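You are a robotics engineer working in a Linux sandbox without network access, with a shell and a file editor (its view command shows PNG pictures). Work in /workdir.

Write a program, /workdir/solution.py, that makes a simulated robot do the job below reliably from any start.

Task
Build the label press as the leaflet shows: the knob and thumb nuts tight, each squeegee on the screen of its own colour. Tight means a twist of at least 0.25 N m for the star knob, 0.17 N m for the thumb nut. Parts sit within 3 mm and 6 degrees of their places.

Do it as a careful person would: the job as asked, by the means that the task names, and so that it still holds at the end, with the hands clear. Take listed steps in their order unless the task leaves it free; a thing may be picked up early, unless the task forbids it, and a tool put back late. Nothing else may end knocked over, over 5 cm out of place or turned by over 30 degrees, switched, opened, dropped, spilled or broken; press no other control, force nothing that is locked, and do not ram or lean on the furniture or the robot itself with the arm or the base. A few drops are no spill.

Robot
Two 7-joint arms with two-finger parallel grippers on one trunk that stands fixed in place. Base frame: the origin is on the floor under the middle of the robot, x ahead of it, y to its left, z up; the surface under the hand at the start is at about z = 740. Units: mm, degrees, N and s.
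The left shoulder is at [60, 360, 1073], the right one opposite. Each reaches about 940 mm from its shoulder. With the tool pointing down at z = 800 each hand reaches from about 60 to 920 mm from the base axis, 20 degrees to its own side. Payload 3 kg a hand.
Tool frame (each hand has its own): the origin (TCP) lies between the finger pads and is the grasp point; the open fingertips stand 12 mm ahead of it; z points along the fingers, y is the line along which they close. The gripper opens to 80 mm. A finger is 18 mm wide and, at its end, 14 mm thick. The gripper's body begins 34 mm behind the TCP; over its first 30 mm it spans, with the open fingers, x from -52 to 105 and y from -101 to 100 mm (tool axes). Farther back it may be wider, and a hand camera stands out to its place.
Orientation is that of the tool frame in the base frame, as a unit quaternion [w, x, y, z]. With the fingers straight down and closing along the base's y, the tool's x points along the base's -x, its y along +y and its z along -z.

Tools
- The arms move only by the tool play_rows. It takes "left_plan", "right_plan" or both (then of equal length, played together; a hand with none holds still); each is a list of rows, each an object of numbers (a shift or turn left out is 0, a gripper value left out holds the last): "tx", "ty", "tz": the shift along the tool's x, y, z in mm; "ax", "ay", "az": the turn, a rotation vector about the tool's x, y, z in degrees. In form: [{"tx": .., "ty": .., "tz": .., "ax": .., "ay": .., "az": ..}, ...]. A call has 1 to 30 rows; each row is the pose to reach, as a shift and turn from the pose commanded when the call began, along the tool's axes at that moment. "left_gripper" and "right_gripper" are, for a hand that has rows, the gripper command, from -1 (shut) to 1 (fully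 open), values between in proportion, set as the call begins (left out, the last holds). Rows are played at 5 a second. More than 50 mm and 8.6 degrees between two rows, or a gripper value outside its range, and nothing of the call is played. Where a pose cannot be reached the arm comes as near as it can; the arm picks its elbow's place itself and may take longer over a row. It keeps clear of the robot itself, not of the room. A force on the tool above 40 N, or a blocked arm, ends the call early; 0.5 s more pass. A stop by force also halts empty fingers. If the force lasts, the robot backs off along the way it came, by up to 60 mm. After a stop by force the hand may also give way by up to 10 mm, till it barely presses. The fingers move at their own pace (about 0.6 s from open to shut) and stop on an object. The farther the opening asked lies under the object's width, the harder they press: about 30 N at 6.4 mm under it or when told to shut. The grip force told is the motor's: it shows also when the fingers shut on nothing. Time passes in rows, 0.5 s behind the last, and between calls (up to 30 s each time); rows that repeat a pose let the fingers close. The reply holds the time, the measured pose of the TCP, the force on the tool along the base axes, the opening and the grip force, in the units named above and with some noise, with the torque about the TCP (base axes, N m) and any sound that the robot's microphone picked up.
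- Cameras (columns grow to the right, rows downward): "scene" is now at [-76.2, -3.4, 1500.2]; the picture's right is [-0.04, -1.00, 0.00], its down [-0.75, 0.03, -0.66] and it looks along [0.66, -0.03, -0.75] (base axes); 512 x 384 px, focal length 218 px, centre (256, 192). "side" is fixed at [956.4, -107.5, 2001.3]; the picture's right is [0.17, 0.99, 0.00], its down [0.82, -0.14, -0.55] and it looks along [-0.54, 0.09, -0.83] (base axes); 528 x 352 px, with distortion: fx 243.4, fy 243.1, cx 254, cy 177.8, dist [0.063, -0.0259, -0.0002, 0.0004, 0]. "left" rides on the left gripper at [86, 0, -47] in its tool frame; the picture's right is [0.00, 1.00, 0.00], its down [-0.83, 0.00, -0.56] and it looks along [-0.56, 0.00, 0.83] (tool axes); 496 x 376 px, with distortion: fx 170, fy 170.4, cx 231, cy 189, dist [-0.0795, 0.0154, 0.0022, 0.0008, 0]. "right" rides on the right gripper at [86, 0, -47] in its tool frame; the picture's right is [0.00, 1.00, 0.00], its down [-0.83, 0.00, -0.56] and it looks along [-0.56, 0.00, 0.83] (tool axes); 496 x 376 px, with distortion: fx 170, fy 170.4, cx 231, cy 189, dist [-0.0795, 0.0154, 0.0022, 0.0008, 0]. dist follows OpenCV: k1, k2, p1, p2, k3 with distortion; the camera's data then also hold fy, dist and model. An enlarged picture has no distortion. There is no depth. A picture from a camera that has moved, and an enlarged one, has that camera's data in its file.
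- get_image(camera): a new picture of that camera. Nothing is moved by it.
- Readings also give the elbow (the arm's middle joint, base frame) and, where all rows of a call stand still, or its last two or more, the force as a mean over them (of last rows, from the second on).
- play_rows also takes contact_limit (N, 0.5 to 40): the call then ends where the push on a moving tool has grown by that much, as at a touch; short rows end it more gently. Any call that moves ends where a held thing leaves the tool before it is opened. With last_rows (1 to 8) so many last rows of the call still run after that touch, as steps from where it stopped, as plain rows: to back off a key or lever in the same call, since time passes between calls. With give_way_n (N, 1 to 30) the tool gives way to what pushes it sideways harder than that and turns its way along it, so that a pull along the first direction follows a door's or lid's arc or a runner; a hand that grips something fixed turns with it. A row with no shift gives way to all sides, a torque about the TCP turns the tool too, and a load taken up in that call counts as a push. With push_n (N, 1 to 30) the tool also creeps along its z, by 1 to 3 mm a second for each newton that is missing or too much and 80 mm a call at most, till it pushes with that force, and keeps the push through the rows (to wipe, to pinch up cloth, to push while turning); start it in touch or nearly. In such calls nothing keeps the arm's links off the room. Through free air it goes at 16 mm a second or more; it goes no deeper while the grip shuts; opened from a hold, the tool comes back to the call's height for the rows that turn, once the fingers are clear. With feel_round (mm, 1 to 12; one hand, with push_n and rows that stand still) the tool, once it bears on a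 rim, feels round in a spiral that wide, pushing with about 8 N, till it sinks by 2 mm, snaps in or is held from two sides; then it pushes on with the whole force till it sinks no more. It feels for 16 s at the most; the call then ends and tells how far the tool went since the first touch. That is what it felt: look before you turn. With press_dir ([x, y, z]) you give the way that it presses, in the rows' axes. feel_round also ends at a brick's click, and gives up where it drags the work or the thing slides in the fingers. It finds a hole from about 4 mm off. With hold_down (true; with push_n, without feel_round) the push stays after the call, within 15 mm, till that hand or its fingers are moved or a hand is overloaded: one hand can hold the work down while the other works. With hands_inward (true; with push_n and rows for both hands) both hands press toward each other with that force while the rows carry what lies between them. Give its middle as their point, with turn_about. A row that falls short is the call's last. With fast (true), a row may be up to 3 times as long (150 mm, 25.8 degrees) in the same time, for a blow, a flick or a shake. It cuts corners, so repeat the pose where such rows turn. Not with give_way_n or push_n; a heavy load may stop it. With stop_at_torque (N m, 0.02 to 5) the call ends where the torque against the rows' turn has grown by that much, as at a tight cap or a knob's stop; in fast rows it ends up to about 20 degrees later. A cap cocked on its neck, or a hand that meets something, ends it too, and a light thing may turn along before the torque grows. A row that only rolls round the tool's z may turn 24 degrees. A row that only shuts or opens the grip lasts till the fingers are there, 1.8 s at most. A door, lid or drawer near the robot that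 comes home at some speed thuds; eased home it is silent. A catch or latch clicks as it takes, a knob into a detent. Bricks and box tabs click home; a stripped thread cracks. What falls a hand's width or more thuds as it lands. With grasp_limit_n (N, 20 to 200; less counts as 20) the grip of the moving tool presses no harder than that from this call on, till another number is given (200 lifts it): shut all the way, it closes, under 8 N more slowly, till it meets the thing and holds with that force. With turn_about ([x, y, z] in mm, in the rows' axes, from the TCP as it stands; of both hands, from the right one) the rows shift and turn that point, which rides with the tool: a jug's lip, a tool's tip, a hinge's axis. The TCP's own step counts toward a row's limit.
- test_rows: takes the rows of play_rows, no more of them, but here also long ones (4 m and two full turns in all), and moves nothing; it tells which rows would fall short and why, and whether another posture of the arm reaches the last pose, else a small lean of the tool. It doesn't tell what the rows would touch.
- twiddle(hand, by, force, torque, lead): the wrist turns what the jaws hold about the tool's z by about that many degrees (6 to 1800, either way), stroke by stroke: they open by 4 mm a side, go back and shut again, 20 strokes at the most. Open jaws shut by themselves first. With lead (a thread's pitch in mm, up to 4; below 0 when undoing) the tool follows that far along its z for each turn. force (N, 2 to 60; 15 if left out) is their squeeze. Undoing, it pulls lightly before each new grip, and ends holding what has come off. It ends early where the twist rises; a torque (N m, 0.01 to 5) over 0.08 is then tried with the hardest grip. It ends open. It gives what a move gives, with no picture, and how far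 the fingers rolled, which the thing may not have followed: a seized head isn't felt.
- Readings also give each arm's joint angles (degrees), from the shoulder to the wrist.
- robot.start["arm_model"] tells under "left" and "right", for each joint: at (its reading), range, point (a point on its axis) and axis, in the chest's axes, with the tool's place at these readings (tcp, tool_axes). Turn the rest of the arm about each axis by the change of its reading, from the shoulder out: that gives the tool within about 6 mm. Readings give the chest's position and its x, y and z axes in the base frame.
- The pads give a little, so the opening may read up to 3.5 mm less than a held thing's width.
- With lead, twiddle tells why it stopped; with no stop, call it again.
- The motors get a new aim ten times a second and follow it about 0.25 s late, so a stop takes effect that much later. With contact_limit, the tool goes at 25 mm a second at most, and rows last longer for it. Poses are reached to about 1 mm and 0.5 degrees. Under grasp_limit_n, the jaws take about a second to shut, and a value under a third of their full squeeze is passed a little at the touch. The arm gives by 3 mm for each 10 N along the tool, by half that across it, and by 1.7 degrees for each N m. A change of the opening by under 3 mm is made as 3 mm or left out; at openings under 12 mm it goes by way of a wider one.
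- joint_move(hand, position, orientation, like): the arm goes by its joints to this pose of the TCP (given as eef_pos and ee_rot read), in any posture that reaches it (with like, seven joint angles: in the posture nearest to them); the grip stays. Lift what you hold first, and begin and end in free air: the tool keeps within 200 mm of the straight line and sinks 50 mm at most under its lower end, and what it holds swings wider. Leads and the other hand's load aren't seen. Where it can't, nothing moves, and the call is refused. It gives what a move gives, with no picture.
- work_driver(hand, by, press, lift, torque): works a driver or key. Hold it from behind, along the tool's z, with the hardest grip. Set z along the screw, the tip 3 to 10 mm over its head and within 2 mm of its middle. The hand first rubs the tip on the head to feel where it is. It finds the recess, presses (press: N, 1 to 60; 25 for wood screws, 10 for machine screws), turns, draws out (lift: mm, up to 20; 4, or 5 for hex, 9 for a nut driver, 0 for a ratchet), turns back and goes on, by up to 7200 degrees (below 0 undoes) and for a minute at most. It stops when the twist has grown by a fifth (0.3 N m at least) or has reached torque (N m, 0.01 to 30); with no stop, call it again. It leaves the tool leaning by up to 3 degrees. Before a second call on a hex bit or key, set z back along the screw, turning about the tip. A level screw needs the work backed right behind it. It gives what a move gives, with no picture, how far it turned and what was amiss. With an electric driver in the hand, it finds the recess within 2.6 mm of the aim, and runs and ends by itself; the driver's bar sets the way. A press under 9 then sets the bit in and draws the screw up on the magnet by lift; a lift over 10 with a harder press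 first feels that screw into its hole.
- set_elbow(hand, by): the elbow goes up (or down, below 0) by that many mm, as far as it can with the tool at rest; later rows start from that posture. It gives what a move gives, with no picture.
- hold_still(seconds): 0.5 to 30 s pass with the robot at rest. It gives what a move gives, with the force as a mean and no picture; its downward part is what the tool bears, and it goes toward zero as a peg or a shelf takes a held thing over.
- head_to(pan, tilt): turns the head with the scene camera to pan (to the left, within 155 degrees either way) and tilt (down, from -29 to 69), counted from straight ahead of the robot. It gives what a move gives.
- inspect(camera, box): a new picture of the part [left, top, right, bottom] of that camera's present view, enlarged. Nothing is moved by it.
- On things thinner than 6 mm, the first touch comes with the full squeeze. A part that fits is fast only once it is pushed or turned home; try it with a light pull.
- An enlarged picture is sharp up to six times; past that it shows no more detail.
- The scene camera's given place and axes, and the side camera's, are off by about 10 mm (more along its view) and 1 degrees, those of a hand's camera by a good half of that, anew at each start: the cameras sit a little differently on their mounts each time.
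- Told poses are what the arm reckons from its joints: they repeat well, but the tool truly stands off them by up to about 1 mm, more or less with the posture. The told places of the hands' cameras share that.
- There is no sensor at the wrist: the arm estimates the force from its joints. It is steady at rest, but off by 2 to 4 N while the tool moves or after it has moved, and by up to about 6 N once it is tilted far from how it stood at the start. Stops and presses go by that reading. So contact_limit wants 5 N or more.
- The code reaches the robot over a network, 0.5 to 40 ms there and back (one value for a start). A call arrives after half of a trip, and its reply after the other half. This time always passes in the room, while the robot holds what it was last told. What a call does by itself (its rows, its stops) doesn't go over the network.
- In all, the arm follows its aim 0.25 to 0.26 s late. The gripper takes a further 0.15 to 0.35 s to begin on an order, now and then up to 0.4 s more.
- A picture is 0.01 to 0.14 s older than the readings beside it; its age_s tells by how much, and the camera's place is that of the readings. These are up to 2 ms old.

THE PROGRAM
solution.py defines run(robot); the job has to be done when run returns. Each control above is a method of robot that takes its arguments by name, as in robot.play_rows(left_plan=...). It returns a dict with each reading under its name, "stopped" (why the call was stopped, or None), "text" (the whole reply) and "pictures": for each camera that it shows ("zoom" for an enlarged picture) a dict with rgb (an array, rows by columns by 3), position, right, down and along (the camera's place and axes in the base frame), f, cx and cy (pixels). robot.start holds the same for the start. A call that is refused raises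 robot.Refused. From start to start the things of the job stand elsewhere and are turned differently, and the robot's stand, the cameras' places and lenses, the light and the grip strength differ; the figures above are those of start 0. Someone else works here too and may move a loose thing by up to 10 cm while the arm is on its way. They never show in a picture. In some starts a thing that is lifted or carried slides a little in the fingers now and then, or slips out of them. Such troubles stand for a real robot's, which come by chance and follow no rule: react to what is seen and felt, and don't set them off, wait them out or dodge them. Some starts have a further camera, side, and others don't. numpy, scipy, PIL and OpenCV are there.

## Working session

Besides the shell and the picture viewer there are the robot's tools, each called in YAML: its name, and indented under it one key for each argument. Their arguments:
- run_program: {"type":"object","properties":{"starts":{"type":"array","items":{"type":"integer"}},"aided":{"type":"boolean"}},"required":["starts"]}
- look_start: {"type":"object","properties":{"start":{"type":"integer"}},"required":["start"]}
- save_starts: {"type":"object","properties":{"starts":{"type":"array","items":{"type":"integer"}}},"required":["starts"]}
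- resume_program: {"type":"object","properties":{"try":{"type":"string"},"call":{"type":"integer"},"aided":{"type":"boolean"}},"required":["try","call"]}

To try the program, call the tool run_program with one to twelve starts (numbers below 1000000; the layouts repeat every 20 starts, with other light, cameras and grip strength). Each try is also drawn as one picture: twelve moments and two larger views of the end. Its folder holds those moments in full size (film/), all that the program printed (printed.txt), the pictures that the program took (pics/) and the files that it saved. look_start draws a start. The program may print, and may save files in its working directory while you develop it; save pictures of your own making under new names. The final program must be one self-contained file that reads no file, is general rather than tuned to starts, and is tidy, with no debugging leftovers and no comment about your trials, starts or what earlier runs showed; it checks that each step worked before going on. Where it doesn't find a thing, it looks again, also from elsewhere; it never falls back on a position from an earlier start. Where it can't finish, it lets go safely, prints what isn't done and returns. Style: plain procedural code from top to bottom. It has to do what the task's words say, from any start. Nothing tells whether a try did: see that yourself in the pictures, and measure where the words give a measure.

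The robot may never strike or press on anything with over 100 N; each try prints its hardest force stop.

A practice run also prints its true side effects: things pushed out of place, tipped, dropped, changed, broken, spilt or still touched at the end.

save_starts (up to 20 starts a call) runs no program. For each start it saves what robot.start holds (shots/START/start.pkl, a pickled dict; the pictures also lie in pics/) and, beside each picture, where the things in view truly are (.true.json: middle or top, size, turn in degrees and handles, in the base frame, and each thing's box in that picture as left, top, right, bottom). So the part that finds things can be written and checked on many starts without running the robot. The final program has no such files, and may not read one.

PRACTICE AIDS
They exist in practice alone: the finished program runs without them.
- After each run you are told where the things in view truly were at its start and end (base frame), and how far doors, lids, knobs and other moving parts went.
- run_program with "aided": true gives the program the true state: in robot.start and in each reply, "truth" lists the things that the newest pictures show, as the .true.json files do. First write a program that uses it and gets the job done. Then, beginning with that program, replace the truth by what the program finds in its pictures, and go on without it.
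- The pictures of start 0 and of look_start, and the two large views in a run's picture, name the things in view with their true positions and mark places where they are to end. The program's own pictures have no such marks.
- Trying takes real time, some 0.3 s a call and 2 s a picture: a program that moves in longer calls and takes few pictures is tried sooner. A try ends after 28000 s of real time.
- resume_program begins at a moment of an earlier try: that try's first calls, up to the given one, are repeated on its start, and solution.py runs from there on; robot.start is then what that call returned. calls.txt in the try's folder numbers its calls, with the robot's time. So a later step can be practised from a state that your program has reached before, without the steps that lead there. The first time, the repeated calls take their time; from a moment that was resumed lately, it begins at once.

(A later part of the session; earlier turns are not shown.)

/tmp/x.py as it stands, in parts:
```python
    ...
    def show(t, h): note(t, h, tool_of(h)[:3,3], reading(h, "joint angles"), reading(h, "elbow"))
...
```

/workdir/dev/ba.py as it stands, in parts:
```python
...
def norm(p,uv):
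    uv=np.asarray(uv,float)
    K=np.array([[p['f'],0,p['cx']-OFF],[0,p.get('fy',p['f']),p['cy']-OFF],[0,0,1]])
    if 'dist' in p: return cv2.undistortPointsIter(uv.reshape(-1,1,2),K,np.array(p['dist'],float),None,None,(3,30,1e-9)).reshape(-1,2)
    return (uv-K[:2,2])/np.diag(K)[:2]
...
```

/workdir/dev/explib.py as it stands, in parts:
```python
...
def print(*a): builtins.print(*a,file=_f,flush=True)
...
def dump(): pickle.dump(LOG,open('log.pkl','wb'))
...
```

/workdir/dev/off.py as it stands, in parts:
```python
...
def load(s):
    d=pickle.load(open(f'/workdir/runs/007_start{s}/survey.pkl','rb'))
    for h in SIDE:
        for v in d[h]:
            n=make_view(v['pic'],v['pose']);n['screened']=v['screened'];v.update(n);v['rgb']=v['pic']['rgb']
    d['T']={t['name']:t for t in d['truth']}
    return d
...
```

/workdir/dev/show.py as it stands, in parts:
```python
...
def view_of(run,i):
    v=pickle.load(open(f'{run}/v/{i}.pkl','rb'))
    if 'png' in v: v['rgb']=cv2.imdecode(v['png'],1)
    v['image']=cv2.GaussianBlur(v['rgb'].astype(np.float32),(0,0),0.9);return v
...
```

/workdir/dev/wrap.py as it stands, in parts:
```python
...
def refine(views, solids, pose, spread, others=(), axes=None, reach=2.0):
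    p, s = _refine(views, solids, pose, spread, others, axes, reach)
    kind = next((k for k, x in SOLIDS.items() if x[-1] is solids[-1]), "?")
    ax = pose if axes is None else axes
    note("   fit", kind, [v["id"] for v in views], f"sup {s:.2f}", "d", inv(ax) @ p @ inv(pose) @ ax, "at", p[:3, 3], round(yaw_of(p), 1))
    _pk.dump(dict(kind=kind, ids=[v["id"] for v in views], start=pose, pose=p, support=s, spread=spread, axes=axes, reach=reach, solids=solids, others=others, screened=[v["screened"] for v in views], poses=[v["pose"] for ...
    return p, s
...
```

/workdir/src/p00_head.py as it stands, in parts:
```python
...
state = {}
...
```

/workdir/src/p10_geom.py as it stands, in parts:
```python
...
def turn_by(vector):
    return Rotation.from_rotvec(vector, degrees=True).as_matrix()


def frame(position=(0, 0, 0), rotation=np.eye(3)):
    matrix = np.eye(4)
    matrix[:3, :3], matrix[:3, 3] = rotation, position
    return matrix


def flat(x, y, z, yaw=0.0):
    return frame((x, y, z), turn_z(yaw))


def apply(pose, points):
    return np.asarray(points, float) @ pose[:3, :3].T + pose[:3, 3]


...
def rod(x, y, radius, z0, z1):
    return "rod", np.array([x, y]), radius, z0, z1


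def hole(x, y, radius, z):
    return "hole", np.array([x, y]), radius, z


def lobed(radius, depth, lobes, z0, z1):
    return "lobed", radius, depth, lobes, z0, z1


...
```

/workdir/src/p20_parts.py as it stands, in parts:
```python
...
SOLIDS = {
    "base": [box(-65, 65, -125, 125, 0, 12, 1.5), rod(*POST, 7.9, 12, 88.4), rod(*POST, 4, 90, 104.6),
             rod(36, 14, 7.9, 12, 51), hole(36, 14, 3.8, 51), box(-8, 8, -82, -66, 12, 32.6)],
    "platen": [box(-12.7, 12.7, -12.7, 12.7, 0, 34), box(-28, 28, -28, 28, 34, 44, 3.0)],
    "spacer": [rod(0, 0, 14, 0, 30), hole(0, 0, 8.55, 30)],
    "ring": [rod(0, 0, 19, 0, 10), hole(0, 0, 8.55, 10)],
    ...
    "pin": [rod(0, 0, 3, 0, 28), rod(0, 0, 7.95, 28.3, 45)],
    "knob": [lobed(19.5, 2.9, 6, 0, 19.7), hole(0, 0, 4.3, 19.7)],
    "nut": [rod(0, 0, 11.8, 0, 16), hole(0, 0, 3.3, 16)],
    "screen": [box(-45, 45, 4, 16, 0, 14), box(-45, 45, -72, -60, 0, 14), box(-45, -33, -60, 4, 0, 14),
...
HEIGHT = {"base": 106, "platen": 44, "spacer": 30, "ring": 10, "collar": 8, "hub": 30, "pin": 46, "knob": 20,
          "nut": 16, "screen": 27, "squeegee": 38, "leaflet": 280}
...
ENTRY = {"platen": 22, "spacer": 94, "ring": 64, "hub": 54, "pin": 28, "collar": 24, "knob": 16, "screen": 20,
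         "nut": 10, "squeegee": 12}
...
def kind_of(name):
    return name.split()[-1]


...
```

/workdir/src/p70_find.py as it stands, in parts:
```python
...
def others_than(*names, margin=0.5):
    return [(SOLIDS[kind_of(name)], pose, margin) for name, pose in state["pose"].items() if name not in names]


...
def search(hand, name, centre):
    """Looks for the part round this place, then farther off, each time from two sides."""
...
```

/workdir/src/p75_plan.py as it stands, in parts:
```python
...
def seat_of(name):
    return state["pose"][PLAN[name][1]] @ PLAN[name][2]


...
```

```bash
cd /workdir; cat dev/off.py; python3 - <<'E'
import re
p='src/p20_parts.py';s=open(p).read()
s=s.replace('''"knob": [lobed(19.5, 2.9, 6, 0, 19.7), hole(0, 0, 4.3, 19.7)],''','''"knob": [rod(0, 0, 12.6, 0, 5.8), lobed(19.7, 2.9, 6, 5.8, 19.4), hole(0, 0, 4.3, 19.9)],''')
s=s.replace('''"nut": [rod(0, 0, 11.8, 0, 16), hole(0, 0, 3.3, 16)],''','''"nut": [rod(0, 0, 8.3, 0, 3.35), rod(0, 0, 11.8, 3.35, 15.9), hole(0, 0, 3.3, 16)],''')
open(p,'w').write(s)
E
grep -n -E "true|slide|insert|== state|TROUBLE" runs/018_start3/log.txt | sed -n 1,70p | cut -c1-170; python3 - <<'E'
import pickle
v=pickle.load(open('/workdir/runs/018_start3/v/30.pkl','rb'))
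for t in v['truth'][:40]: print({k:t[k] for k in t if k not in('box','boxes')})
E
```

```text
import sys,pickle,glob,time
for f in sorted(glob.glob('/workdir/src/p[0-8]*.py')): exec(compile(open(f).read(),f,'exec'))
from PIL import Image
np.set_printoptions(suppress=True,linewidth=170)
STARTS=(0,2,5,7,8,10,13,16)
def load(s):
    d=pickle.load(open(f'/workdir/runs/007_start{s}/survey.pkl','rb'))
    for h in SIDE:
        for v in d[h]:
            n=make_view(v['pic'],v['pose']);n['screened']=v['screened'];v.update(n);v['rgb']=v['pic']['rgb']
    d['T']={t['name']:t for t in d['truth']}
    return d
def draw(view,solids,pose,step=1.5,others=(),k=2,im=None,col=(0,255,0)):
    if im is None: im=cv2.resize(view.get('rgb',view['image'].astype(np.uint8)),None,fx=k,fy=k,interpolation=cv2.INTER_CUBIC)
    P,T=visible_edges(view,solids,pose,step,others)
    for u in pixels_of(view,apply(pose,P)): cv2.circle(im,tuple(int(a) for a in ((u+0.5)*k-0.5)*16),12,col,-1,cv2.LINE_AA,4)
    return im
def sheet(ims,cols,out='/workdir/dev/m.png',s=1):
    h=max(i.shape[0] for i in ims);w=max(i.shape[1] for i in ims)
    M=np.zeros((h*((len(ims)+cols-1)//cols),w*cols,3),np.uint8)
    for k,i in enumerate(ims): M[k//cols*h:k//cols*h+i.shape[0],k%cols*w:k%cols*w+i.shape[1]]=i
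    Image.fromarray(cv2.resize(M,None,fx=s,fy=s,interpolation=cv2.INTER_AREA)).save(out)
NAMES={'press base':'base','label platen':'platen','spacer tube':'spacer','brass ring':'ring','white collar':'collar','cross hub':'hub','lock pin':'pin','star knob':'knob','thumb nut':'nut'}
def short(n): return NAMES.get(n,n.replace(' label',''))
def true_pose(t): return flat(t['centre'][0],t['centre'][1],t['foot_top_z'][0],t['yaw'])
def cal(s):
    d=load(s);M=pickle.load(open('/workdir/dev/mounts.pkl','rb'))
    for h in SIDE:
        for v in d[h]: v['pose']=v['tool']@M[s,h]
    d['P']={short(t['name']):true_pose(t) for t in d['truth']}
    return d
64:[70|142] == state platen
66:[74|155]    true 19 label platen [ 730. -422.  771.] -92.00 tilt 0 in tool [ 64.03  -3.51 129.95] 
69:[78|160]    true 20 label platen [ 730. -422.  771.] -92.00 tilt 0 in tool [-1.34  1.49 43.01] 
72:[85|168]    true 21 label platen [ 730. -422.  771.] -92.00 tilt 0 in tool [-0.08  0.68 19.9 ] 
76:[90|175]    true 22 label platen [529.  -4. 881.] -86.00 tilt 0 in tool [-0.03  0.42 20.1 ] held
79:[94|178]    true 23 label platen [465. -13. 805.] -86.00 tilt 0 in tool [-0.14  0.61 20.3 ] held
82:[94|178] slide platen <0.02 0.03 -0.06 | 0.07 -0.11 0.01> 0.93
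84:[98|186] insert platen True [ 0.22 -0.15  0.8 ] [-2.8  1.2  5.3]
85:[103|191]    true 24 label platen [465. -14. 775.] -86.00 tilt 0 in tool [  0.04  -0.69 125.4 ] 
88:[103|191] == state spacer
90:[107|197]    true 25 spacer tube [ 640. -429.  764.] -92.00 tilt 0 in tool [ 63.06  -3.46 137.16] 
93:[111|202]    true 26 spacer tube [ 640. -429.  764.] -92.00 tilt 0 in tool [-0.55  1.12 36.81] 
96:[118|210]    true 27 spacer tube [ 640. -430.  764.] -91.00 tilt 0 in tool [ 0.37  0.39 14.1 ] 
100:[123|217]    true 28 spacer tube [614.  59. 886.] -57.00 tilt 0 in tool [-0.59  0.01 13.7 ] held
103:[127|220]    true 29 spacer tube [589.  -5. 869.] -57.00 tilt 0 in tool [ 0.02  0.34 14.5 ] held
106:[127|220] slide spacer <0.06 0.02 -0.03 | -0.06 0.03 0.00> 0.99
107:[131|230] insert spacer False [-0.01 -0.37 33.5 ] [-1.1  0.2  2.1]
108:[136|235]    true 30 spacer tube [588.  -5. 768.] -57.00 tilt 0 in tool [ -0.95   0.62 131.  ] 
111:[136|235] == state ring
113:[140|239]    true 31 brass ring [ 562. -206.  754.] -92.00 tilt 0 in tool [ 62.27  -3.5  145.83] 
116:[144|243]    true 32 brass ring [ 562. -206.  754.] -92.00 tilt 0 in tool [ 0.2   2.16 25.39] 
119:[151|250]    true 33 brass ring [ 563. -207.  754.] -98.00 tilt 0 in tool [-0.07 -0.3   7.3 ] 
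123:[156|256]    true 34 brass ring [616.  60. 892.] -94.00 tilt 0 in tool [-0.43  0.1   7.3 ] held
126:[160|260]    true 35 brass ring [589.  -5. 860.] -94.00 tilt 0 in tool [-0.09  0.06  7.  ] held
129:[160|260] slide ring <-0.01 0.00 0.01 | -0.03 -0.03 -0.00> 0.99
130:[164|269] insert ring False [-0.1   0.04 20.15] [-3.1  0.3  2.9]
131:[169|274]    true 36 brass ring [588.  -5. 788.] -94.00 tilt 0 in tool [ -0.25   0.57 112.  ] 
134:[169|274] == state hub
136:[173|279]    true 37 cross hub [ 688. -276.  764.] -92.00 tilt 0 in tool [ 63.76  -4.79 135.82] 
139:[177|282]    true 38 cross hub [ 688. -276.  764.] -92.00 tilt 0 in tool [ 0.32  0.31 36.2 ] 
142:[184|290]    true 39 cross hub [ 688. -276.  764.] -92.00 tilt 0 in tool [ 0.12  0.76 10.7 ] 
146:[189|297]    true 40 cross hub [630.  50. 888.] -86.00 tilt 0 in tool [-0.31 -0.06 10.7 ] held
149:[193|300]    true 41 cross hub [588.  -4. 869.] -86.00 tilt 0 in tool [-0.45  0.39 10.7 ] held
152:[193|300] slide hub <0.02 0.01 -0.01 | -0.01 -0.00 0.01> 0.88
153:[199|311] insert hub False [-0.08  0.3   0.72] [-1.7  2.5  3.3]
154:[204|317]    true 42 cross hub [588.  -5. 808.] -86.00 tilt 0 in tool [ 0.16 -0.9  90.8 ] 
157:[204|317] == state pin
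159:[208|323]    true 43 lock pin [ 560. -427.  774.] -92.00 tilt 0 in tool [ 65.72  -3.01 126.02] 
162:[212|326]    true 44 lock pin [ 560. -427.  774.] -92.00 tilt 0 in tool [-0.29  0.74 44.5 ] 
165:[221|336]    true 45 lock pin [ 560. -427.  774.] -92.00 tilt 0 in tool [ 0.27  0.76 19.  ] 
169:[226|343]    true 46 lock pin [607.  -3. 881.] -88.00 tilt 0 in tool [-0.16 -0.04 18.6 ] held
172:[230|346]    true 47 lock pin [554. -43. 832.] -88.00 tilt 0 in tool [ 0.    0.11 18.8 ] held
175:[230|346] slide pin <0.00 0.04 0.03 | 0.01 0.25 0.01> 0.87
176:[234|355] insert pin False [ 0.49  0.04 -0.3 ] [-2.7  2.5  4.2]
177:[239|360]    true 48 lock pin [555. -43. 796.] -87.00 tilt 0 in tool [ -0.59  -0.71 104.3 ] 
180:[239|360] == state collar
182:[243|365]    true 49 white collar [ 560. -277.  753.] -92.00 tilt 0 in tool [ 62.36  -3.52 147.72] 
185:[247|369]    true 50 white collar [ 560. -277.  753.] -92.00 tilt 0 in tool [-0.27  0.84 25.5 ] 
188:[254|377]    true 51 white collar [ 560. -277.  753.] -92.00 tilt 0 in tool [0.46 0.35 9.  ] 
192:[259|383]    true 52 white collar [615.  61. 890.] -58.00 tilt 0 in tool [-0.07  0.79  9.3 ] held
195:[263|386]    true 53 white collar [588.  -5. 859.] -58.00 tilt 0 in tool [-0.34  0.49  8.91] held
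198:[263|386] slide collar <0.17 0.01 -0.11 | -0.02 0.12 0.00> 1.00
199:[267|395] insert collar False [ 0.14  0.39 -0.2 ] [-2.5  0.   5. ]
200:[272|400]    true 54 white collar [588.  -4. 827.] -57.00 tilt 0 in tool [-1.43 -0.33 72.9 ] 
203:[272|400] == state knob
205:[276|405]    true 55 star knob [ 553. -351.  759.] -92.00 tilt 0 in tool [ 62.95  -3.75 140.95] 
208:[280|410]    true 56 star knob [ 553. -351.  759.] -92.00 tilt 0 in tool [-2.78  0.71 31.68] 
211:[289|420]    true 57 star knob [ 553. -352.  759.] -92.00 tilt 0 in tool [ 0.32 -0.44  5.9 ] 
215:[294|427]    true 58 star knob [645.  37. 896.] -117.00 tilt 0 in tool [-0.15 -0.09  5.4 ] held
218:[298|430]    true 59 star knob [588.  -5. 865.] -117.00 tilt 0 in tool [-0.31  0.52  5.6 ] held
221:[298|430] slide knob <1.53 -0.22 -0.68 | 0.06 0.45 0.01> 0.80
223:[302|436] insert knob True [0.2  0.52 7.66] [-2.2  0.7  2.7]
230:[311|621]    true 60 star knob [588.  -5. 841.] -131.00 tilt 0 in tool [-0.44 -0.31 59.1 ] 
233:[312|624] == state red screen
235:[317|633]    true 61 red label screen [723. 332. 762.] -90.00 tilt 0 in tool [ 41.82  -2.55 138.1 ] 
238:[321|637]    true 62 red label screen [723. 332. 762.] -90.00 tilt 0 in tool [-30.17  -0.52  36.04] 
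241:[328|646]    true 63 red label screen [723. 332. 763.] -90.00 tilt 0 in tool [-29.71  -0.48  -1.44] 
245:[333|653]    true 64 red label screen [ 602. -162.  901.] 4.00 tilt 0 in tool [-29.58   0.18  -1.07] held
248:[337|656]    true 65 red label screen [ 593. -100.  841.] 4.00 tilt 0 in tool [-28.86   0.1   -0.82] held
251:[337|656] slide red screen <-0.26 0.00 0.32 | 0.12 -0.16 -0.04> 0.60
{'name': 'press base', 'centre': [538.0, -8.0, 793.0], 'size': [130.0, 250.0, 106.0], 'yaw': -86.0, 'tilt': 0, 'foot_top_z': [740.0, 846.0]}
{'name': 'label platen', 'centre': [465.0, -14.0, 775.0], 'size': [56.0, 56.0, 44.0], 'yaw': -86.0, 'tilt': 0, 'foot_top_z': [753.0, 797.0]}
{'name': 'spacer tube', 'centre': [588.0, -5.0, 768.0], 'size': [28.0, 28.0, 30.0], 'yaw': -57.0, 'tilt': 0, 'foot_top_z': [753.0, 783.0]}
{'name': 'brass ring', 'centre': [562.0, -206.0, 754.0], 'size': [38.0, 38.0, 10.0], 'yaw': -92.0, 'tilt': 0, 'foot_top_z': [749.0, 759.0]}
{'name': 'white collar', 'centre': [560.0, -276.0, 753.0], 'size': [32.0, 32.0, 8.0], 'yaw': -92.0, 'tilt': 0, 'foot_top_z': [749.0, 757.0]}
{'name': 'cross hub', 'centre': [688.0, -276.0, 764.0], 'size': [184.0, 184.0, 30.0], 'yaw': -92.0, 'tilt': 0, 'foot_top_z': [749.0, 779.0]}
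{'name': 'lock pin', 'centre': [560.0, -427.0, 774.0], 'size': [16.0, 16.0, 46.0], 'yaw': -92.0, 'tilt': 0, 'foot_top_z': [751.0, 797.0]}
{'name': 'black label screen', 'centre': [724.0, 450.0, 762.0], 'size': [90.0, 144.0, 27.0], 'yaw': -90.0, 'tilt': 0, 'foot_top_z': [749.0, 776.0]}
{'name': 'black label squeegee', 'centre': [680.0, 236.0, 769.0], 'size': [54.0, 14.0, 38.0], 'yaw': 0.0, 'tilt': 0, 'foot_top_z': [750.0, 788.0]}
{'name': 'red label screen', 'centre': [723.0, 332.0, 762.0], 'size': [90.0, 144.0, 27.0], 'yaw': -90.0, 'tilt': 0, 'foot_top_z': [749.0, 776.0]}
{'name': 'red label squeegee', 'centre': [760.0, 235.0, 769.0], 'size': [54.0, 14.0, 38.0], 'yaw': 0.0, 'tilt': 0, 'foot_top_z': [750.0, 788.0]}
{'name': 'yellow label screen', 'centre': [558.0, 451.0, 762.0], 'size': [90.0, 144.0, 27.0], 'yaw': -90.0, 'tilt': 0, 'foot_top_z': [749.0, 776.0]}
{'name': 'yellow label squeegee', 'centre': [520.0, 237.0, 769.0], 'size': [54.0, 14.0, 38.0], 'yaw': 0.0, 'tilt': 0, 'foot_top_z': [750.0, 788.0]}
{'name': 'blue label screen', 'centre': [557.0, 333.0, 762.0], 'size': [90.0, 144.0, 27.0], 'yaw': -90.0, 'tilt': 0, 'foot_top_z': [749.0, 776.0]}
{'name': 'blue label squeegee', 'centre': [600.0, 236.0, 769.0], 'size': [54.0, 14.0, 38.0], 'yaw': 0.0, 'tilt': 0, 'foot_top_z': [750.0, 788.0]}
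{'name': 'star knob', 'centre': [552.0, -351.0, 759.0], 'size': [38.0, 38.0, 20.0], 'yaw': -92.0, 'tilt': 0, 'foot_top_z': [749.0, 769.0]}
```

```bash
cd /workdir/dev; cat > h1.py <<'E'
_n=__name__;__name__='x';exec(open('/workdir/dev/show.py').read());__name__=_n
import re
def cases(run):
    L=open(run+'/log.txt').read().splitlines();out=[];last=None;ref=None
    for l in L:
        m=re.search(r'true (\d+) (.*?) \[(.*?)\] (\S+) tilt (\S+) in tool \[(.*?)\] ?(held)?',l)
        if m:
            cur=dict(id=int(m[1]),tilt=float(m[5]),it=np.array(m[6].split(),float),held=bool(m[7]))
            if not cur['held']: ref=cur
            last=cur
        m=re.search(r'\] slide (.*?) <',l)
        if m: out.append((m[1],ref,last))
    return out
def held_pose2(view,name,guess,spread,reach,others):
    bare=dict(view,screened=view['screened'][:1])
    axes=view['tool']@frame((0,0,8))
    pose,s=refine([bare],SOLIDS[kind_of(name)],view['tool']@guess,spread,others,axes,reach)
    return inv(view['tool'])@pose,s
SL=(0.3,0.3,2,0.1,1.5,0.3)
if __name__=='__main__':
  for run in sorted(glob.glob('/workdir/runs/018_*')):
    for name,ref,cl in cases(run):
        if len(sys.argv)>1 and kind_of(name) not in sys.argv[1:]: continue
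        a,b=view_of(run,ref['id']),view_of(run,cl['id'])
        inh=b['state']['in hand']
        oth=[(SOLIDS[kind_of(n)],p,0.5) for n,p in b['state']['pose'].items()]
        otha=[(SOLIDS[kind_of(n)],p,0.5) for n,p in a['state']['pose'].items() if n!=name]
        seen0,s0=held_pose2(a,name,inh,(0.6,0.6,2,0.1,1.5,0.5),1.5,otha)
        T=[]
        for sink in (0,3,6,9):
            for sw in ((0,-3,3,-7,7) if 'screen' in name else (0,)):
                T.append(held_pose2(b,name,frame((0,0,8+sink),turn_by([0,sw,0]))@frame((0,0,-8))@seen0,SL,1.5,oth))
        seen,s=max(T,key=lambda t:t[1])
        c=np.array([0,0,HEIGHT[kind_of(name)]/2])
        est=apply(seen,c)-apply(seen0,c);tr=cl['it']-ref['it']
        rv=Rotation.from_matrix((seen@inv(seen0))[:3,:3]).as_rotvec(degrees=True)
        print(run[-7:],cl['id'],name.ljust(15),'ref',(apply(seen0,c)-apply(inh,c)).round(1),f's {s0:.2f} {T[0][1]:.2f} {s:.2f}','est',est.round(1),rv[1].round(1),'true',tr.round(1),cl['tilt'],'<<<' if norm((est-tr)[[0,2]])>1.3 else '', 'SLID' if tr[2]>1.3 else '')
E
time python3 h1.py > h1.txt; wc -l h1.txt; grep -E '<<<|SLID' h1.txt
```

```text
221 h1.txt
_start1 69 red screen      ref [-0.3  0.   0.1] s 0.77 0.57 0.62 est [-0.4 -0.   9.6] 3.5 true [0.2 0.5 7.2] 7.0 <<< SLID
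_start1 81 black screen    ref [-0.4  0.   0.2] s 0.74 0.30 0.66 est [-0.5  0.   3.2] 3.5 true [-1.   0.2  3.9] 3.0  SLID
_start1 88 red nut         ref [0. 0. 0.] s 0.00 0.00 0.40 est [ 0.  -0.   9.6] 0.1 true [0. 0. 0.] 0.0 <<< 
_start1 88 yellow nut      ref [0. 0. 0.] s 0.00 0.00 0.40 est [ 0.  -0.   9.6] 0.1 true [0. 0. 0.] 0.0 <<< 
_start1 88 yellow nut      ref [0. 0. 0.] s 0.00 0.00 0.40 est [ 0.  -0.   9.6] 0.1 true [0. 0. 0.] 0.0 <<< 
_start1 88 black nut       ref [0. 0. 0.] s 0.00 0.00 0.40 est [ 0.  -0.   9.6] 0.1 true [0. 0. 0.] 0.0 <<< 
_start1 88 black nut       ref [0. 0. 0.] s 0.00 0.00 0.40 est [ 0.  -0.   9.6] 0.1 true [0. 0. 0.] 0.0 <<< 
_start1 88 blue nut        ref [0. 0. 0.] s 0.00 0.00 0.40 est [ 0.  -0.   9.6] 0.1 true [0. 0. 0.] 0.0 <<< 
_start1 144 blue squeegee   ref [ 1.   0.4 -0.4] s 0.70 0.48 0.97 est [-1.1 -0.4  8.9] -2.8 true [ 0.7 -0.1  8.8] 0.0 <<< SLID
start11 23 platen          ref [ 0.1 -0.  -0. ] s 0.98 0.59 0.93 est [0.2 0.1 6.2] 0.0 true [-0.3  0.1  6.3] 0.0  SLID
start11 84 red nut         ref [ 0. -0.  0.] s 0.00 0.00 0.50 est [0.  0.  2.7] 0.3 true [0. 0. 0.] 0.0 <<< 
start11 84 yellow nut      ref [ 0. -0.  0.] s 0.00 0.00 0.50 est [0.  0.  2.7] 0.3 true [0. 0. 0.] 0.0 <<< 
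start11 84 yellow nut      ref [ 0. -0.  0.] s 0.00 0.00 0.50 est [0.  0.  2.7] 0.3 true [0. 0. 0.] 0.0 <<< 
start11 84 yellow nut      ref [ 0. -0.  0.] s 0.00 0.00 0.50 est [0.  0.  2.7] 0.3 true [0. 0. 0.] 0.0 <<< 
start11 84 yellow nut      ref [ 0. -0.  0.] s 0.00 0.00 0.50 est [0.  0.  2.7] 0.3 true [0. 0. 0.] 0.0 <<< 
start11 84 black nut       ref [ 0. -0.  0.] s 0.00 0.00 0.50 est [0.  0.  2.7] 0.3 true [0. 0. 0.] 0.0 <<< 
start11 84 blue nut        ref [ 0. -0.  0.] s 0.00 0.00 0.50 est [0.  0.  2.7] 0.3 true [0. 0. 0.] 0.0 <<< 
start11 84 blue nut        ref [ 0. -0.  0.] s 0.00 0.00 0.50 est [0.  0.  2.7] 0.3 true [0. 0. 0.] 0.0 <<< 
start11 84 blue nut        ref [ 0. -0.  0.] s 0.00 0.00 0.50 est [0.  0.  2.7] 0.3 true [0. 0. 0.] 0.0 <<< 
start11 135 black squeegee  ref [ 0.6  0.2 -0.3] s 0.68 0.62 0.78 est [0.8 0.1 8.2] 2.2 true [ 0.8 -0.3 -0.3] 0.0 <<< 
start12 41 hub             ref [ 0.  0. -0.] s 0.85 0.44 0.86 est [ 0.2 -0.   3.3] 0.3 true [0.5 0.8 3.3] 0.0  SLID
start14 43 ring            ref [ 0.1  0.  -0.1] s 1.00 0.29 1.00 est [-0.1  0.   3.5] 0.1 true [-0.7  0.4  3.4] 0.0  SLID
start14 92 red nut         ref [ 0. -0.  0.] s 0.00 0.00 0.47 est [0.  0.  3.2] 0.1 true [0. 0. 0.] 0.0 <<< 
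start14 92 yellow nut      ref [ 0. -0.  0.] s 0.00 0.00 0.47 est [0.  0.  3.2] 0.1 true [0. 0. 0.] 0.0 <<< 
start14 92 yellow nut      ref [ 0. -0.  0.] s 0.00 0.00 0.47 est [0.  0.  3.2] 0.1 true [0. 0. 0.] 0.0 <<< 
start14 92 black nut       ref [ 0. -0.  0.] s 0.00 0.00 0.47 est [0.  0.  3.2] 0.1 true [0. 0. 0.] 0.0 <<< 
start14 92 blue nut        ref [ 0. -0.  0.] s 0.00 0.00 0.47 est [0.  0.  3.2] 0.1 true [0. 0. 0.] 0.0 <<< 
start15 91 blue screen     ref [-0.2  0.   0.2] s 0.80 0.80 0.80 est [ 0.1 -0.   0.2] -0.2 true [ 0.1 -0.5 -1.3] 0.0 <<< 
start15 92 red nut         ref [0. 0. 0.] s 0.00 0.00 0.49 est [ 0.  -0.1  3.3] 0.3 true [0. 0. 0.] 0.0 <<< 
start15 92 yellow nut      ref [0. 0. 0.] s 0.00 0.00 0.49 est [ 0.  -0.1  3.3] 0.3 true [0. 0. 0.] 0.0 <<< 
start15 92 black nut       ref [0. 0. 0.] s 0.00 0.00 0.49 est [ 0.  -0.1  3.3] 0.3 true [0. 0. 0.] 0.0 <<< 
start15 92 black nut       ref [0. 0. 0.] s 0.00 0.00 0.49 est [ 0.  -0.1  3.3] 0.3 true [0. 0. 0.] 0.0 <<< 
start15 92 blue nut        ref [0. 0. 0.] s 0.00 0.00 0.49 est [ 0.  -0.1  3.3] 0.3 true [0. 0. 0.] 0.0 <<< 
start15 92 blue nut        ref [0. 0. 0.] s 0.00 0.00 0.49 est [ 0.  -0.1  3.3] 0.3 true [0. 0. 0.] 0.0 <<< 
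start15 92 blue nut        ref [0. 0. 0.] s 0.00 0.00 0.49 est [ 0.  -0.1  3.3] 0.3 true [0. 0. 0.] 0.0 <<< 
start15 92 blue nut        ref [0. 0. 0.] s 0.00 0.00 0.49 est [ 0.  -0.1  3.3] 0.3 true [0. 0. 0.] 0.0 <<< 
start15 141 black squeegee  ref [-0.3 -0.  -0.1] s 0.70 0.49 0.73 est [-0.5 -0.2  5.4] -1.5 true [-0.2  1.   4.9] 0.0  SLID
start17 45 hub             ref [ 0. -0. -0.] s 0.89 0.45 0.88 est [0.1 0.1 3.7] 0.2 true [ 0.5 -0.2  3.7] 0.0  SLID
start17 69 red screen      ref [-0.2 -0.   0.2] s 0.74 0.37 0.70 est [ 0.2  0.2 -2.7] -2.3 true [-1.5 -1.9  4. ] 5.0 <<< SLID
start17 75 yellow screen   ref [-0.2 -0.   0.2] s 0.78 0.42 0.68 est [-0.5  0.1  4. ] 4.0 true [ 0.9 -3.   4.1] 4.0 <<< SLID
start17 87 blue screen     ref [-0.3 -0.   0.2] s 0.85 0.35 0.74 est [-0.4  0.   3.8] 3.8 true [ 0.6 -0.3  4.5] 4.0  SLID
start17 88 red nut         ref [0. 0. 0.] s 0.00 0.00 0.58 est [0.  0.  6.7] 0.1 true [0. 0. 0.] 0.0 <<< 
start17 88 yellow nut      ref [0. 0. 0.] s 0.00 0.00 0.58 est [0.  0.  6.7] 0.1 true [0. 0. 0.] 0.0 <<< 
start17 88 yellow nut      ref [0. 0. 0.] s 0.00 0.00 0.58 est [0.  0.  6.7] 0.1 true [0. 0. 0.] 0.0 <<< 
start17 88 yellow nut      ref [0. 0. 0.] s 0.00 0.00 0.58 est [0.  0.  6.7] 0.1 true [0. 0. 0.] 0.0 <<< 
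start17 88 black nut       ref [0. 0. 0.] s 0.00 0.00 0.58 est [0.  0.  6.7] 0.1 true [0. 0. 0.] 0.0 <<< 
start17 88 blue nut        ref [0. 0. 0.] s 0.00 0.00 0.58 est [0.  0.  6.7] 0.1 true [0. 0. 0.] 0.0 <<< 
start17 127 yellow squeegee ref [ 0.1  0.  -0. ] s 0.78 0.42 0.78 est [-0.2 -0.1  5.1] -0.5 true [-2.2  0.3  5.1] 1.0 <<< SLID
start17 133 black squeegee  ref [-0.6 -0.   0.5] s 0.76 0.65 0.70 est [ 0.2 -0.1  0.4] 1.5 true [-1.5  1.  -0.3] 1.0 <<< 
start18 69 red screen      ref [-0.4 -0.   0.3] s 0.83 0.34 0.73 est [ 0.1  0.1 -2.1] -1.8 true [-1.1 -1.5  3.7] 5.0 <<< SLID
start18 80 yellow screen   ref [-0.2  0.   0.1] s 0.94 0.50 0.67 est [ 0.4 -0.  -2. ] -3.4 true [ 0.2 -2.2  3.3] 4.0 <<< SLID
start18 93 red nut         ref [-0. -0. -0.] s 0.00 0.00 0.72 est [ 0.  -0.   3.1] 0.2 true [0. 0. 0.] 0.0 <<< 
start18 93 yellow nut      ref [-0. -0. -0.] s 0.00 0.00 0.72 est [ 0.  -0.   3.1] 0.2 true [0. 0. 0.] 0.0 <<< 
start18 93 black nut       ref [-0. -0. -0.] s 0.00 0.00 0.72 est [ 0.  -0.   3.1] 0.2 true [0. 0. 0.] 0.0 <<< 
start18 93 blue nut        ref [-0. -0. -0.] s 0.00 0.00 0.72 est [ 0.  -0.   3.1] 0.2 true [0. 0. 0.] 0.0 <<< 
start19 88 red nut         ref [ 0. -0.  0.] s 0.00 0.00 0.52 est [ 0.  -0.1  9.2] 0.3 true [0. 0. 0.] 0.0 <<< 
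start19 88 yellow nut      ref [ 0. -0.  0.] s 0.00 0.00 0.52 est [ 0.  -0.1  9.2] 0.3 true [0. 0. 0.] 0.0 <<< 
start19 88 yellow nut      ref [ 0. -0.  0.] s 0.00 0.00 0.52 est [ 0.  -0.1  9.2] 0.3 true [0. 0. 0.] 0.0 <<< 
start19 88 yellow nut      ref [ 0. -0.  0.] s 0.00 0.00 0.52 est [ 0.  -0.1  9.2] 0.3 true [0. 0. 0.] 0.0 <<< 
start19 88 yellow nut      ref [ 0. -0.  0.] s 0.00 0.00 0.52 est [ 0.  -0.1  9.2] 0.3 true [0. 0. 0.] 0.0 <<< 
_start3 65 red screen      ref [-0.3 -0.   0.2] s 0.76 0.62 0.64 est [0.8 0.  5.2] -5.3 true [0.9 0.6 0.6] 0.0 <<< 
_start3 84 red nut         ref [-0. -0.  0.] s 0.00 0.00 0.65 est [0.  0.1 8.7] 0.2 true [0. 0. 0.] 0.0 <<< 
_start3 84 yellow nut      ref [-0. -0.  0.] s 0.00 0.00 0.65 est [0.  0.1 8.7] 0.2 true [0. 0. 0.] 0.0 <<< 
_start3 84 yellow nut      ref [-0. -0.  0.] s 0.00 0.00 0.65 est [0.  0.1 8.7] 0.2 true [0. 0. 0.] 0.0 <<< 
_start3 84 yellow nut      ref [-0. -0.  0.] s 0.00 0.00 0.65 est [0.  0.1 8.7] 0.2 true [0. 0. 0.] 0.0 <<< 
_start3 84 yellow nut      ref [-0. -0.  0.] s 0.00 0.00 0.65 est [0.  0.1 8.7] 0.2 true [0. 0. 0.] 0.0 <<< 
_start3 84 black nut       ref [-0. -0.  0.] s 0.00 0.00 0.65 est [0.  0.1 8.7] 0.2 true [0. 0. 0.] 0.0 <<< 
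_start3 84 black nut       ref [-0. -0.  0.] s 0.00 0.00 0.65 est [0.  0.1 8.7] 0.2 true [0. 0. 0.] 0.0 <<< 
_start3 84 black nut       ref [-0. -0.  0.] s 0.00 0.00 0.65 est [0.  0.1 8.7] 0.2 true [0. 0. 0.] 0.0 <<< 
_start3 84 black nut       ref [-0. -0.  0.] s 0.00 0.00 0.65 est [0.  0.1 8.7] 0.2 true [0. 0. 0.] 0.0 <<< 
_start6 51 pin             ref [ 0.3  0.  -0.4] s 0.45 0.89 0.89 est [-0.5  0.   0.1] -1.8 true [1.  0.1 0.3] 0.0 <<< 
_start6 85 black screen    ref [-0.5 -0.   0.4] s 0.75 0.30 0.72 est [-0.7 -0.1  3.9] 4.1 true [0.1 1.2 4.4] 4.0  SLID
_start6 92 red nut         ref [ 0. -0.  0.] s 0.00 0.00 0.63 est [-0.   0.   5.6] -0.1 true [0. 0. 0.] 0.0 <<< 
_start6 92 yellow nut      ref [ 0. -0.  0.] s 0.00 0.00 0.63 est [-0.   0.   5.6] -0.1 true [0. 0. 0.] 0.0 <<< 
_start6 92 yellow nut      ref [ 0. -0.  0.] s 0.00 0.00 0.63 est [-0.   0.   5.6] -0.1 true [0. 0. 0.] 0.0 <<< 
_start6 92 black nut       ref [ 0. -0.  0.] s 0.00 0.00 0.63 est [-0.   0.   5.6] -0.1 true [0. 0. 0.] 0.0 <<< 
_start6 92 blue nut        ref [ 0. -0.  0.] s 0.00 0.00 0.63 est [-0.   0.   5.6] -0.1 true [0. 0. 0.] 0.0 <<< 
_start6 92 blue nut        ref [ 0. -0.  0.] s 0.00 0.00 0.63 est [-0.   0.   5.6] -0.1 true [0. 0. 0.] 0.0 <<< 
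_start6 92 blue nut        ref [ 0. -0.  0.] s 0.00 0.00 0.63 est [-0.   0.   5.6] -0.1 true [0. 0. 0.] 0.0 <<< 
_start6 92 blue nut        ref [ 0. -0.  0.] s 0.00 0.00 0.63 est [-0.   0.   5.6] -0.1 true [0. 0. 0.] 0.0 <<< 
_start6 135 yellow squeegee ref [ 0.2  0.  -0.1] s 0.75 0.71 0.71 est [ 0.  -0.1  0.1] 0.1 true [ 1.5  0.9 -1. ] 1.0 <<< 
_start9 65 red screen      ref [-0.2 -0.   0.1] s 0.82 0.63 0.63 est [ 0.  -0.1  0.2] -0.2 true [ 0.9 -0.3 -0.9] 1.0 <<< 
_start9 83 blue screen     ref [-0.2 -0.   0.1] s 0.82 0.36 0.74 est [-0.2  0.   1.9] 1.8 true [-0.3  0.   2.9] 2.0  SLID
_start9 84 red nut         ref [-0.  0.  0.] s 0.00 0.00 0.74 est [ 0.  -0.   6.1] -0.0 true [0. 0. 0.] 0.0 <<< 
_start9 84 red nut         ref [-0.  0.  0.] s 0.00 0.00 0.74 est [ 0.  -0.   6.1] -0.0 true [0. 0. 0.] 0.0 <<< 
_start9 84 red nut         ref [-0.  0.  0.] s 0.00 0.00 0.74 est [ 0.  -0.   6.1] -0.0 true [0. 0. 0.] 0.0 <<< 
_start9 84 red nut         ref [-0.  0.  0.] s 0.00 0.00 0.74 est [ 0.  -0.   6.1] -0.0 true [0. 0. 0.] 0.0 <<< 
_start9 84 yellow nut      ref [-0.  0.  0.] s 0.00 0.00 0.74 est [ 0.  -0.   6.1] -0.0 true [0. 0. 0.] 0.0 <<< 
_start9 84 yellow nut      ref [-0.  0.  0.] s 0.00 0.00 0.74 est [ 0.  -0.   6.1] -0.0 true [0. 0. 0.] 0.0 <<< 
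_start9 84 black nut       ref [-0.  0.  0.] s 0.00 0.00 0.74 est [ 0.  -0.   6.1] -0.0 true [0. 0. 0.] 0.0 <<< 
_start9 84 black nut       ref [-0.  0.  0.] s 0.00 0.00 0.74 est [ 0.  -0.   6.1] -0.0 true [0. 0. 0.] 0.0 <<< 
_start9 84 blue nut        ref [-0.  0.  0.] s 0.00 0.00 0.74 est [ 0.  -0.   6.1] -0.0 true [0. 0. 0.] 0.0 <<< 
_start9 123 red squeegee    ref [ 0.5 -0.  -0.3] s 0.77 0.67 0.67 est [0.  0.  2.5] -0.2 true [0.2 0.1 2.3] 0.0  SLID
real	3m2.926s
user	3m1.014s
sys	0m0.356s
```

```bash
cd /workdir; grep -E "left the tool" -A3 runs/018_start*/log.txt | grep -E "TROUBLE|left the tool" | cut -c1-200; echo; grep -E "insert .*screen|slide .*screen" runs/018_start*/log.txt | cut -c10-150 | awk '/slide/{s=$0} /insert/{ if ($0 ~ / (9|1[0-9])\.[0-9]+ ?\]/) print s "\n" $0}' | cut -c1-140; python3 - <<'E'
import pickle,glob
for i in (5,85,86,87):
    v=pickle.load(open(f'/workdir/runs/018_start3/v/{i}.pkl','rb'))
    print(i,[t['name'] for t in v['truth']])
E
```

```text
runs/018_start1/log.txt:[60|128]   stopped play_rows stopped in row 18 (right hand): the held thing left the tool; the commanded pose is now the measured one
runs/018_start1/log.txt:[60|128] drag stopped in row 18 (right hand): the held thing left the tool; the commanded pose is now the measured one [-0.3  1.2  0.4] 0.00
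runs/018_start1/log.txt:[622|1054]   stopped play_rows stopped in row 4 (right hand): the held thing left the tool; the commanded pose is now the measured one
runs/018_start1/log.txt-[622|1054] TROUBLE blue nut the blue nut did not come up <472.30 -268.90 796.60 | -46.72 173.59 0.18> 0.00
runs/018_start12/log.txt:[408|738]   stopped play_rows stopped in row 3 (left hand): the held thing left the tool; the commanded pose is now the measured one
runs/018_start12/log.txt-[412|744] TROUBLE black screen the black screen slipped <461.20 -17.30 901.30 | 180.00 0.36 0.36> 0.00
runs/018_start14/log.txt:[60|126]   stopped play_rows stopped in row 13 (right hand): the held thing left the tool; the commanded pose is now the measured one
runs/018_start14/log.txt:[60|126] drag stopped in row 13 (right hand): the held thing left the tool; the commanded pose is now the measured one [ 0.5  0.5 -1.1] 0.00
runs/018_start14/log.txt:[83|162]   stopped play_rows stopped in row 10 (right hand): the held thing left the tool; the commanded pose is now the measured one
runs/018_start14/log.txt:[83|162] drag stopped in row 10 (right hand): the held thing left the tool; the commanded pose is now the measured one [0.6 0.8 0. ] 0.00
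runs/018_start14/log.txt:[544|934]   stopped play_rows stopped in row 4 (right hand): the held thing left the tool; the commanded pose is now the measured one
runs/018_start14/log.txt-[544|934] TROUBLE yellow nut the yellow nut did not come up <483.60 -417.60 798.00 | -46.69 173.48 0.36> 0.00
runs/018_start14/log.txt:[571|967]   stopped play_rows stopped in row 8 (right hand): the held thing left the tool; the commanded pose is now the measured one
runs/018_start14/log.txt:[571|967] TROUBLE yellow nut the right hand was stopped on its way: stopped in row 8 (right hand): the held thing left the tool; the commanded pose is now the measured one <58
runs/018_start15/log.txt:[60|130]   stopped play_rows stopped in row 13 (right hand): the held thing left the tool; the commanded pose is now the measured one
runs/018_start15/log.txt:[60|130] drag stopped in row 13 (right hand): the held thing left the tool; the commanded pose is now the measured one [0.  0.  0.3] 0.00
runs/018_start18/log.txt:[385|718]   stopped play_rows stopped in row 4 (left hand): the held thing left the tool; the commanded pose is now the measured one
runs/018_start18/log.txt-[385|718] TROUBLE yellow screen the yellow screen did not come up <549.30 407.30 792.20 | 179.74 7.20 0.36> 0.00
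runs/018_start4/log.txt:[123|220]   stopped play_rows stopped in row 4 (right hand): the held thing left the tool; the commanded pose is now the measured one
runs/018_start4/log.txt-[127|226] TROUBLE spacer the spacer slipped <626.10 32.40 899.50 | 81.36 -160.56 -0.00> 0.00

start1/log.txt:[432|782] slide black screen <-0.01 0.10 1.79 | 0.11 -0.21 0.05> 0.34
start1/log.txt:[436|789] insert black screen True [-0.14 -0.59 11.59] [0.  0.1 0.6]
start11/log.txt:[407|777] slide black screen <-0.43 -0.02 0.34 | -0.05 -0.10 -0.06> 0.74
start11/log.txt:[411|783] insert black screen True [ 0.35 -0.24 11.78] [ 0.5 -0.2 -2.7]
start17/log.txt:[461|839] slide blue screen <-0.05 0.09 -0.20 | 0.02 0.04 0.10> 0.36
start17/log.txt:[465|845] insert blue screen True [-0.06  0.27 11.57] [ 1.   3.8 -0.5]
start19/log.txt:[426|789] slide black screen <-0.34 -0.03 0.31 | 0.02 -0.15 -0.02> 0.70
start19/log.txt:[430|795] insert black screen True [ 0.07 -0.2  11.91] [ 2.1 -1.  -0.4]
start19/log.txt:[460|833] slide blue screen <0.24 -0.09 -0.01 | -0.14 -0.13 -0.02> 0.80
start19/log.txt:[464|840] insert blue screen True [-0.47  0.02 11.62] [ 2.1 -0.8 -2.3]
5 ['press base', 'label platen', 'spacer tube', 'brass ring', 'white collar', 'cross hub', 'lock pin', 'black label screen', 'black label squeegee', 'red label screen', 'red label squeegee', 'yellow label screen', 'yellow label squeegee', 'blue label screen', 'blue label squeegee', 'star knob']
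85 ['press base', 'label platen', 'spacer tube', 'brass ring', 'white collar', 'cross hub', 'lock pin', 'black label screen', 'black label squeegee', 'red label screen', 'red label squeegee', 'yellow label screen', 'yellow label squeegee', 'blue label screen', 'blue label squeegee', 'star knob']
86 ['press base', 'label platen', 'spacer tube', 'brass ring', 'white collar', 'cross hub', 'lock pin', 'black label screen', 'black label squeegee', 'red label screen', 'red label squeegee', 'yellow label screen', 'yellow label squeegee', 'blue label screen', 'blue label squeegee', 'star knob']
87 ['press base', 'label platen', 'spacer tube', 'brass ring', 'white collar', 'cross hub', 'lock pin', 'black label screen', 'black label squeegee', 'red label screen', 'red label squeegee', 'yellow label screen', 'yellow label squeegee', 'blue label screen', 'blue label squeegee', 'star knob']
```

```bash
cd /workdir/dev; cat > h2.py <<'E'
_n=__name__;__name__='x';exec(open('/workdir/dev/show.py').read());__name__=_n
import re,collections
def cases(run):
    L=open(run+'/log.txt').read().splitlines();out=[]
    for a,l in zip(L,L[1:]):
        m=re.search(r'\] check (.*?) <',l)
        if m: out.append((m[1],int(re.search(r'\[(\d+)\] sup',a)[1])))
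    return out
def pose_on_seat(views,name):
    kind=kind_of(name)
    yaws=(0,20,40) if kind=='knob' else (0,)
    T=[refine(views,SOLIDS[kind],seat_of(name)@flat(0,0,z,y),(0.6,0.6,2,2,2,6 if kind=='knob' else 2),others_than(name),reach=2.0) for z in (0,3.5,7,10.5,14) for y in yaws]
    return max(T,key=lambda t:t[1]),max(t[1] for t in T[:len(yaws)])
R=collections.defaultdict(list)
for run in sorted(glob.glob('/workdir/runs/018_*')):
    for name,i in cases(run):
        v=view_of(run,i);state.update(v['state'])
        (p,s),s0=pose_on_seat([v],name);d=inv(seat_of(name))@p
        R[kind_of(name)].append((run.split('start')[1]+':'+str(i),s,s0,*d[:3,3],np.degrees(np.arccos(min(1,d[2,2])))))
pickle.dump(R,open('h2.pkl','wb'))
for k,r in R.items():
    a=np.array([x[1:] for x in r]);print(k,len(r),'min',a.min(0).round(2),'med',np.median(a,0).round(2),'max',a.max(0).round(2))
E
time python3 h2.py
```

```text
platen 12 min [ 0.9   0.89 -0.54 -0.49  0.38  0.01] med [ 1.    1.   -0.2   0.28  0.69  0.16] max [1.   1.   0.33 0.6  0.94 0.52]
spacer 11 min [ 0.88  0.88 -0.36 -0.8  -0.34  0.04] med [ 0.97  0.96  0.12 -0.23  0.5   0.11] max [0.98 0.98 0.49 0.33 1.18 0.3 ]
ring 11 min [ 0.95  0.95 -0.58 -0.71 -0.26  0.1 ] med [ 0.96  0.96 -0.09 -0.21  0.33  0.18] max [0.98 0.98 0.49 0.82 1.04 0.39]
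hub 11 min [ 0.78  0.78 -0.56 -0.44 -0.03  0.03] med [0.85 0.85 0.18 0.09 0.25 0.09] max [0.89 0.89 0.76 0.61 0.64 0.17]
pin 11 min [ 0.85  0.82 -0.82 -0.22 -1.07  0.17] med [ 0.9   0.89 -0.29  0.03 -0.21  0.72] max [ 0.96  0.96 -0.08  0.59  0.09  1.19]
collar 11 min [ 0.95  0.95 -0.64 -1.21 -0.06  0.22] med [ 0.97  0.97 -0.19  0.08  0.27  0.34] max [0.99 0.99 0.26 0.43 0.51 0.51]
knob 11 min [ 0.85  0.85 -0.77 -1.09 -0.15  0.1 ] med [ 0.91  0.91  0.11 -0.06  0.2   0.49] max [0.94 0.94 1.14 0.53 0.93 1.3 ]
screen 42 min [ 0.64  0.61 -0.74 -0.75 -1.17  0.05] med [ 0.77  0.76  0.1  -0.21 -0.56  0.56] max [0.86 0.86 0.85 0.37 0.17 0.86]
nut 35 min [ 0.29  0.22 -0.55 -1.   -0.15  0.13] med [ 0.78  0.42 -0.05 -0.05  5.94  0.97] max [ 0.91  0.79  0.7   0.74 13.46  2.98]
squeegee 30 min [ 0.21  0.21 -0.42 -2.3  -3.23  0.04] med [ 0.57  0.43 -0.04 -0.11  5.72  1.44] max [ 0.99  0.99  0.77  0.72 16.59  4.44]
real	1m33.677s
user	1m31.522s
sys	0m0.316s
```

```bash
cd /workdir/dev; python3 - <<'E'
import pickle,numpy as np
R=pickle.load(open('h2.pkl','rb'))
for k in ('nut','squeegee'):
    print(k)
    print(' | '.join(f"{x[0]} {x[1]:.2f}/{x[2]:.2f} z{x[5]:.1f} t{x[6]:.0f}" for x in R[k]))
E
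```

```text
nut
1:94 0.87/0.43 z5.0 t1 | 1:102 0.29/0.24 z12.7 t1 | 1:110 0.37/0.28 z13.3 t1 | 1:121 0.83/0.48 z6.4 t1 | 11:90 0.82/0.79 z5.9 t1 | 11:102 0.43/0.42 z1.2 t3 | 11:108 0.77/0.77 z6.3 t1 | 11:118 0.34/0.33 z9.9 t2 | 14:98 0.82/0.48 z5.7 t1 | 14:116 0.32/0.31 z2.9 t0 | 14:122 0.84/0.50 z5.8 t1 | 14:128 0.89/0.47 z6.7 t1 | 15:98 0.91/0.40 z5.9 t1 | 15:104 0.87/0.47 z5.7 t2 | 15:112 0.39/0.32 z10.0 t2 | 15:124 0.41/0.41 z-0.2 t2 | 17:94 0.85/0.37 z5.7 t2 | 17:104 0.29/0.22 z11.2 t1 | 17:110 0.78/0.42 z6.4 t1 | 17:116 0.81/0.40 z7.0 t1 | 18:99 0.81/0.77 z5.7 t1 | 18:105 0.87/0.49 z6.4 t1 | 18:111 0.78/0.76 z5.4 t1 | 18:117 0.90/0.47 z6.9 t1 | 19:94 0.88/0.34 z6.4 t1 | 3:90 0.88/0.51 z5.4 t1 | 3:102 0.40/0.31 z13.5 t1 | 6:98 0.85/0.42 z5.2 t1 | 6:106 0.33/0.30 z3.7 t1 | 6:112 0.78/0.49 z5.7 t1 | 6:124 0.41/0.39 z4.2 t1 | 9:96 0.34/0.31 z2.9 t1 | 9:104 0.35/0.32 z10.0 t1 | 9:112 0.74/0.43 z6.0 t1 | 9:118 0.87/0.44 z6.2 t1
squeegee
1:127 0.45/0.34 z14.9 t1 | 1:133 0.94/0.94 z1.3 t1 | 1:139 0.94/0.94 z-0.7 t2 | 1:145 0.61/0.51 z5.5 t0 | 11:124 0.28/0.22 z5.9 t0 | 11:130 0.98/0.96 z0.4 t0 | 11:136 0.62/0.39 z16.6 t0 | 11:142 0.64/0.29 z15.3 t2 | 14:134 0.50/0.50 z-1.0 t2 | 14:140 0.40/0.28 z10.0 t2 | 15:130 0.21/0.21 z0.0 t1 | 15:136 0.31/0.31 z0.4 t0 | 15:142 0.96/0.96 z0.8 t1 | 15:148 0.47/0.46 z14.5 t4 | 17:122 0.56/0.48 z7.3 t4 | 17:128 0.40/0.24 z11.3 t0 | 17:134 0.54/0.38 z4.8 t3 | 17:140 0.57/0.49 z8.9 t2 | 18:123 0.35/0.25 z6.2 t1 | 18:129 0.44/0.25 z10.2 t3 | 18:135 0.99/0.99 z-3.2 t3 | 18:141 0.58/0.21 z6.5 t1 | 6:130 0.79/0.79 z-0.8 t3 | 6:136 0.94/0.94 z0.2 t1 | 6:142 0.42/0.40 z7.9 t1 | 6:148 0.98/0.94 z0.2 t1 | 9:124 0.53/0.24 z9.6 t2 | 9:130 0.99/0.99 z-1.4 t2 | 9:136 0.52/0.52 z-0.8 t1 | 9:142 0.69/0.29 z14.7 t3
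```

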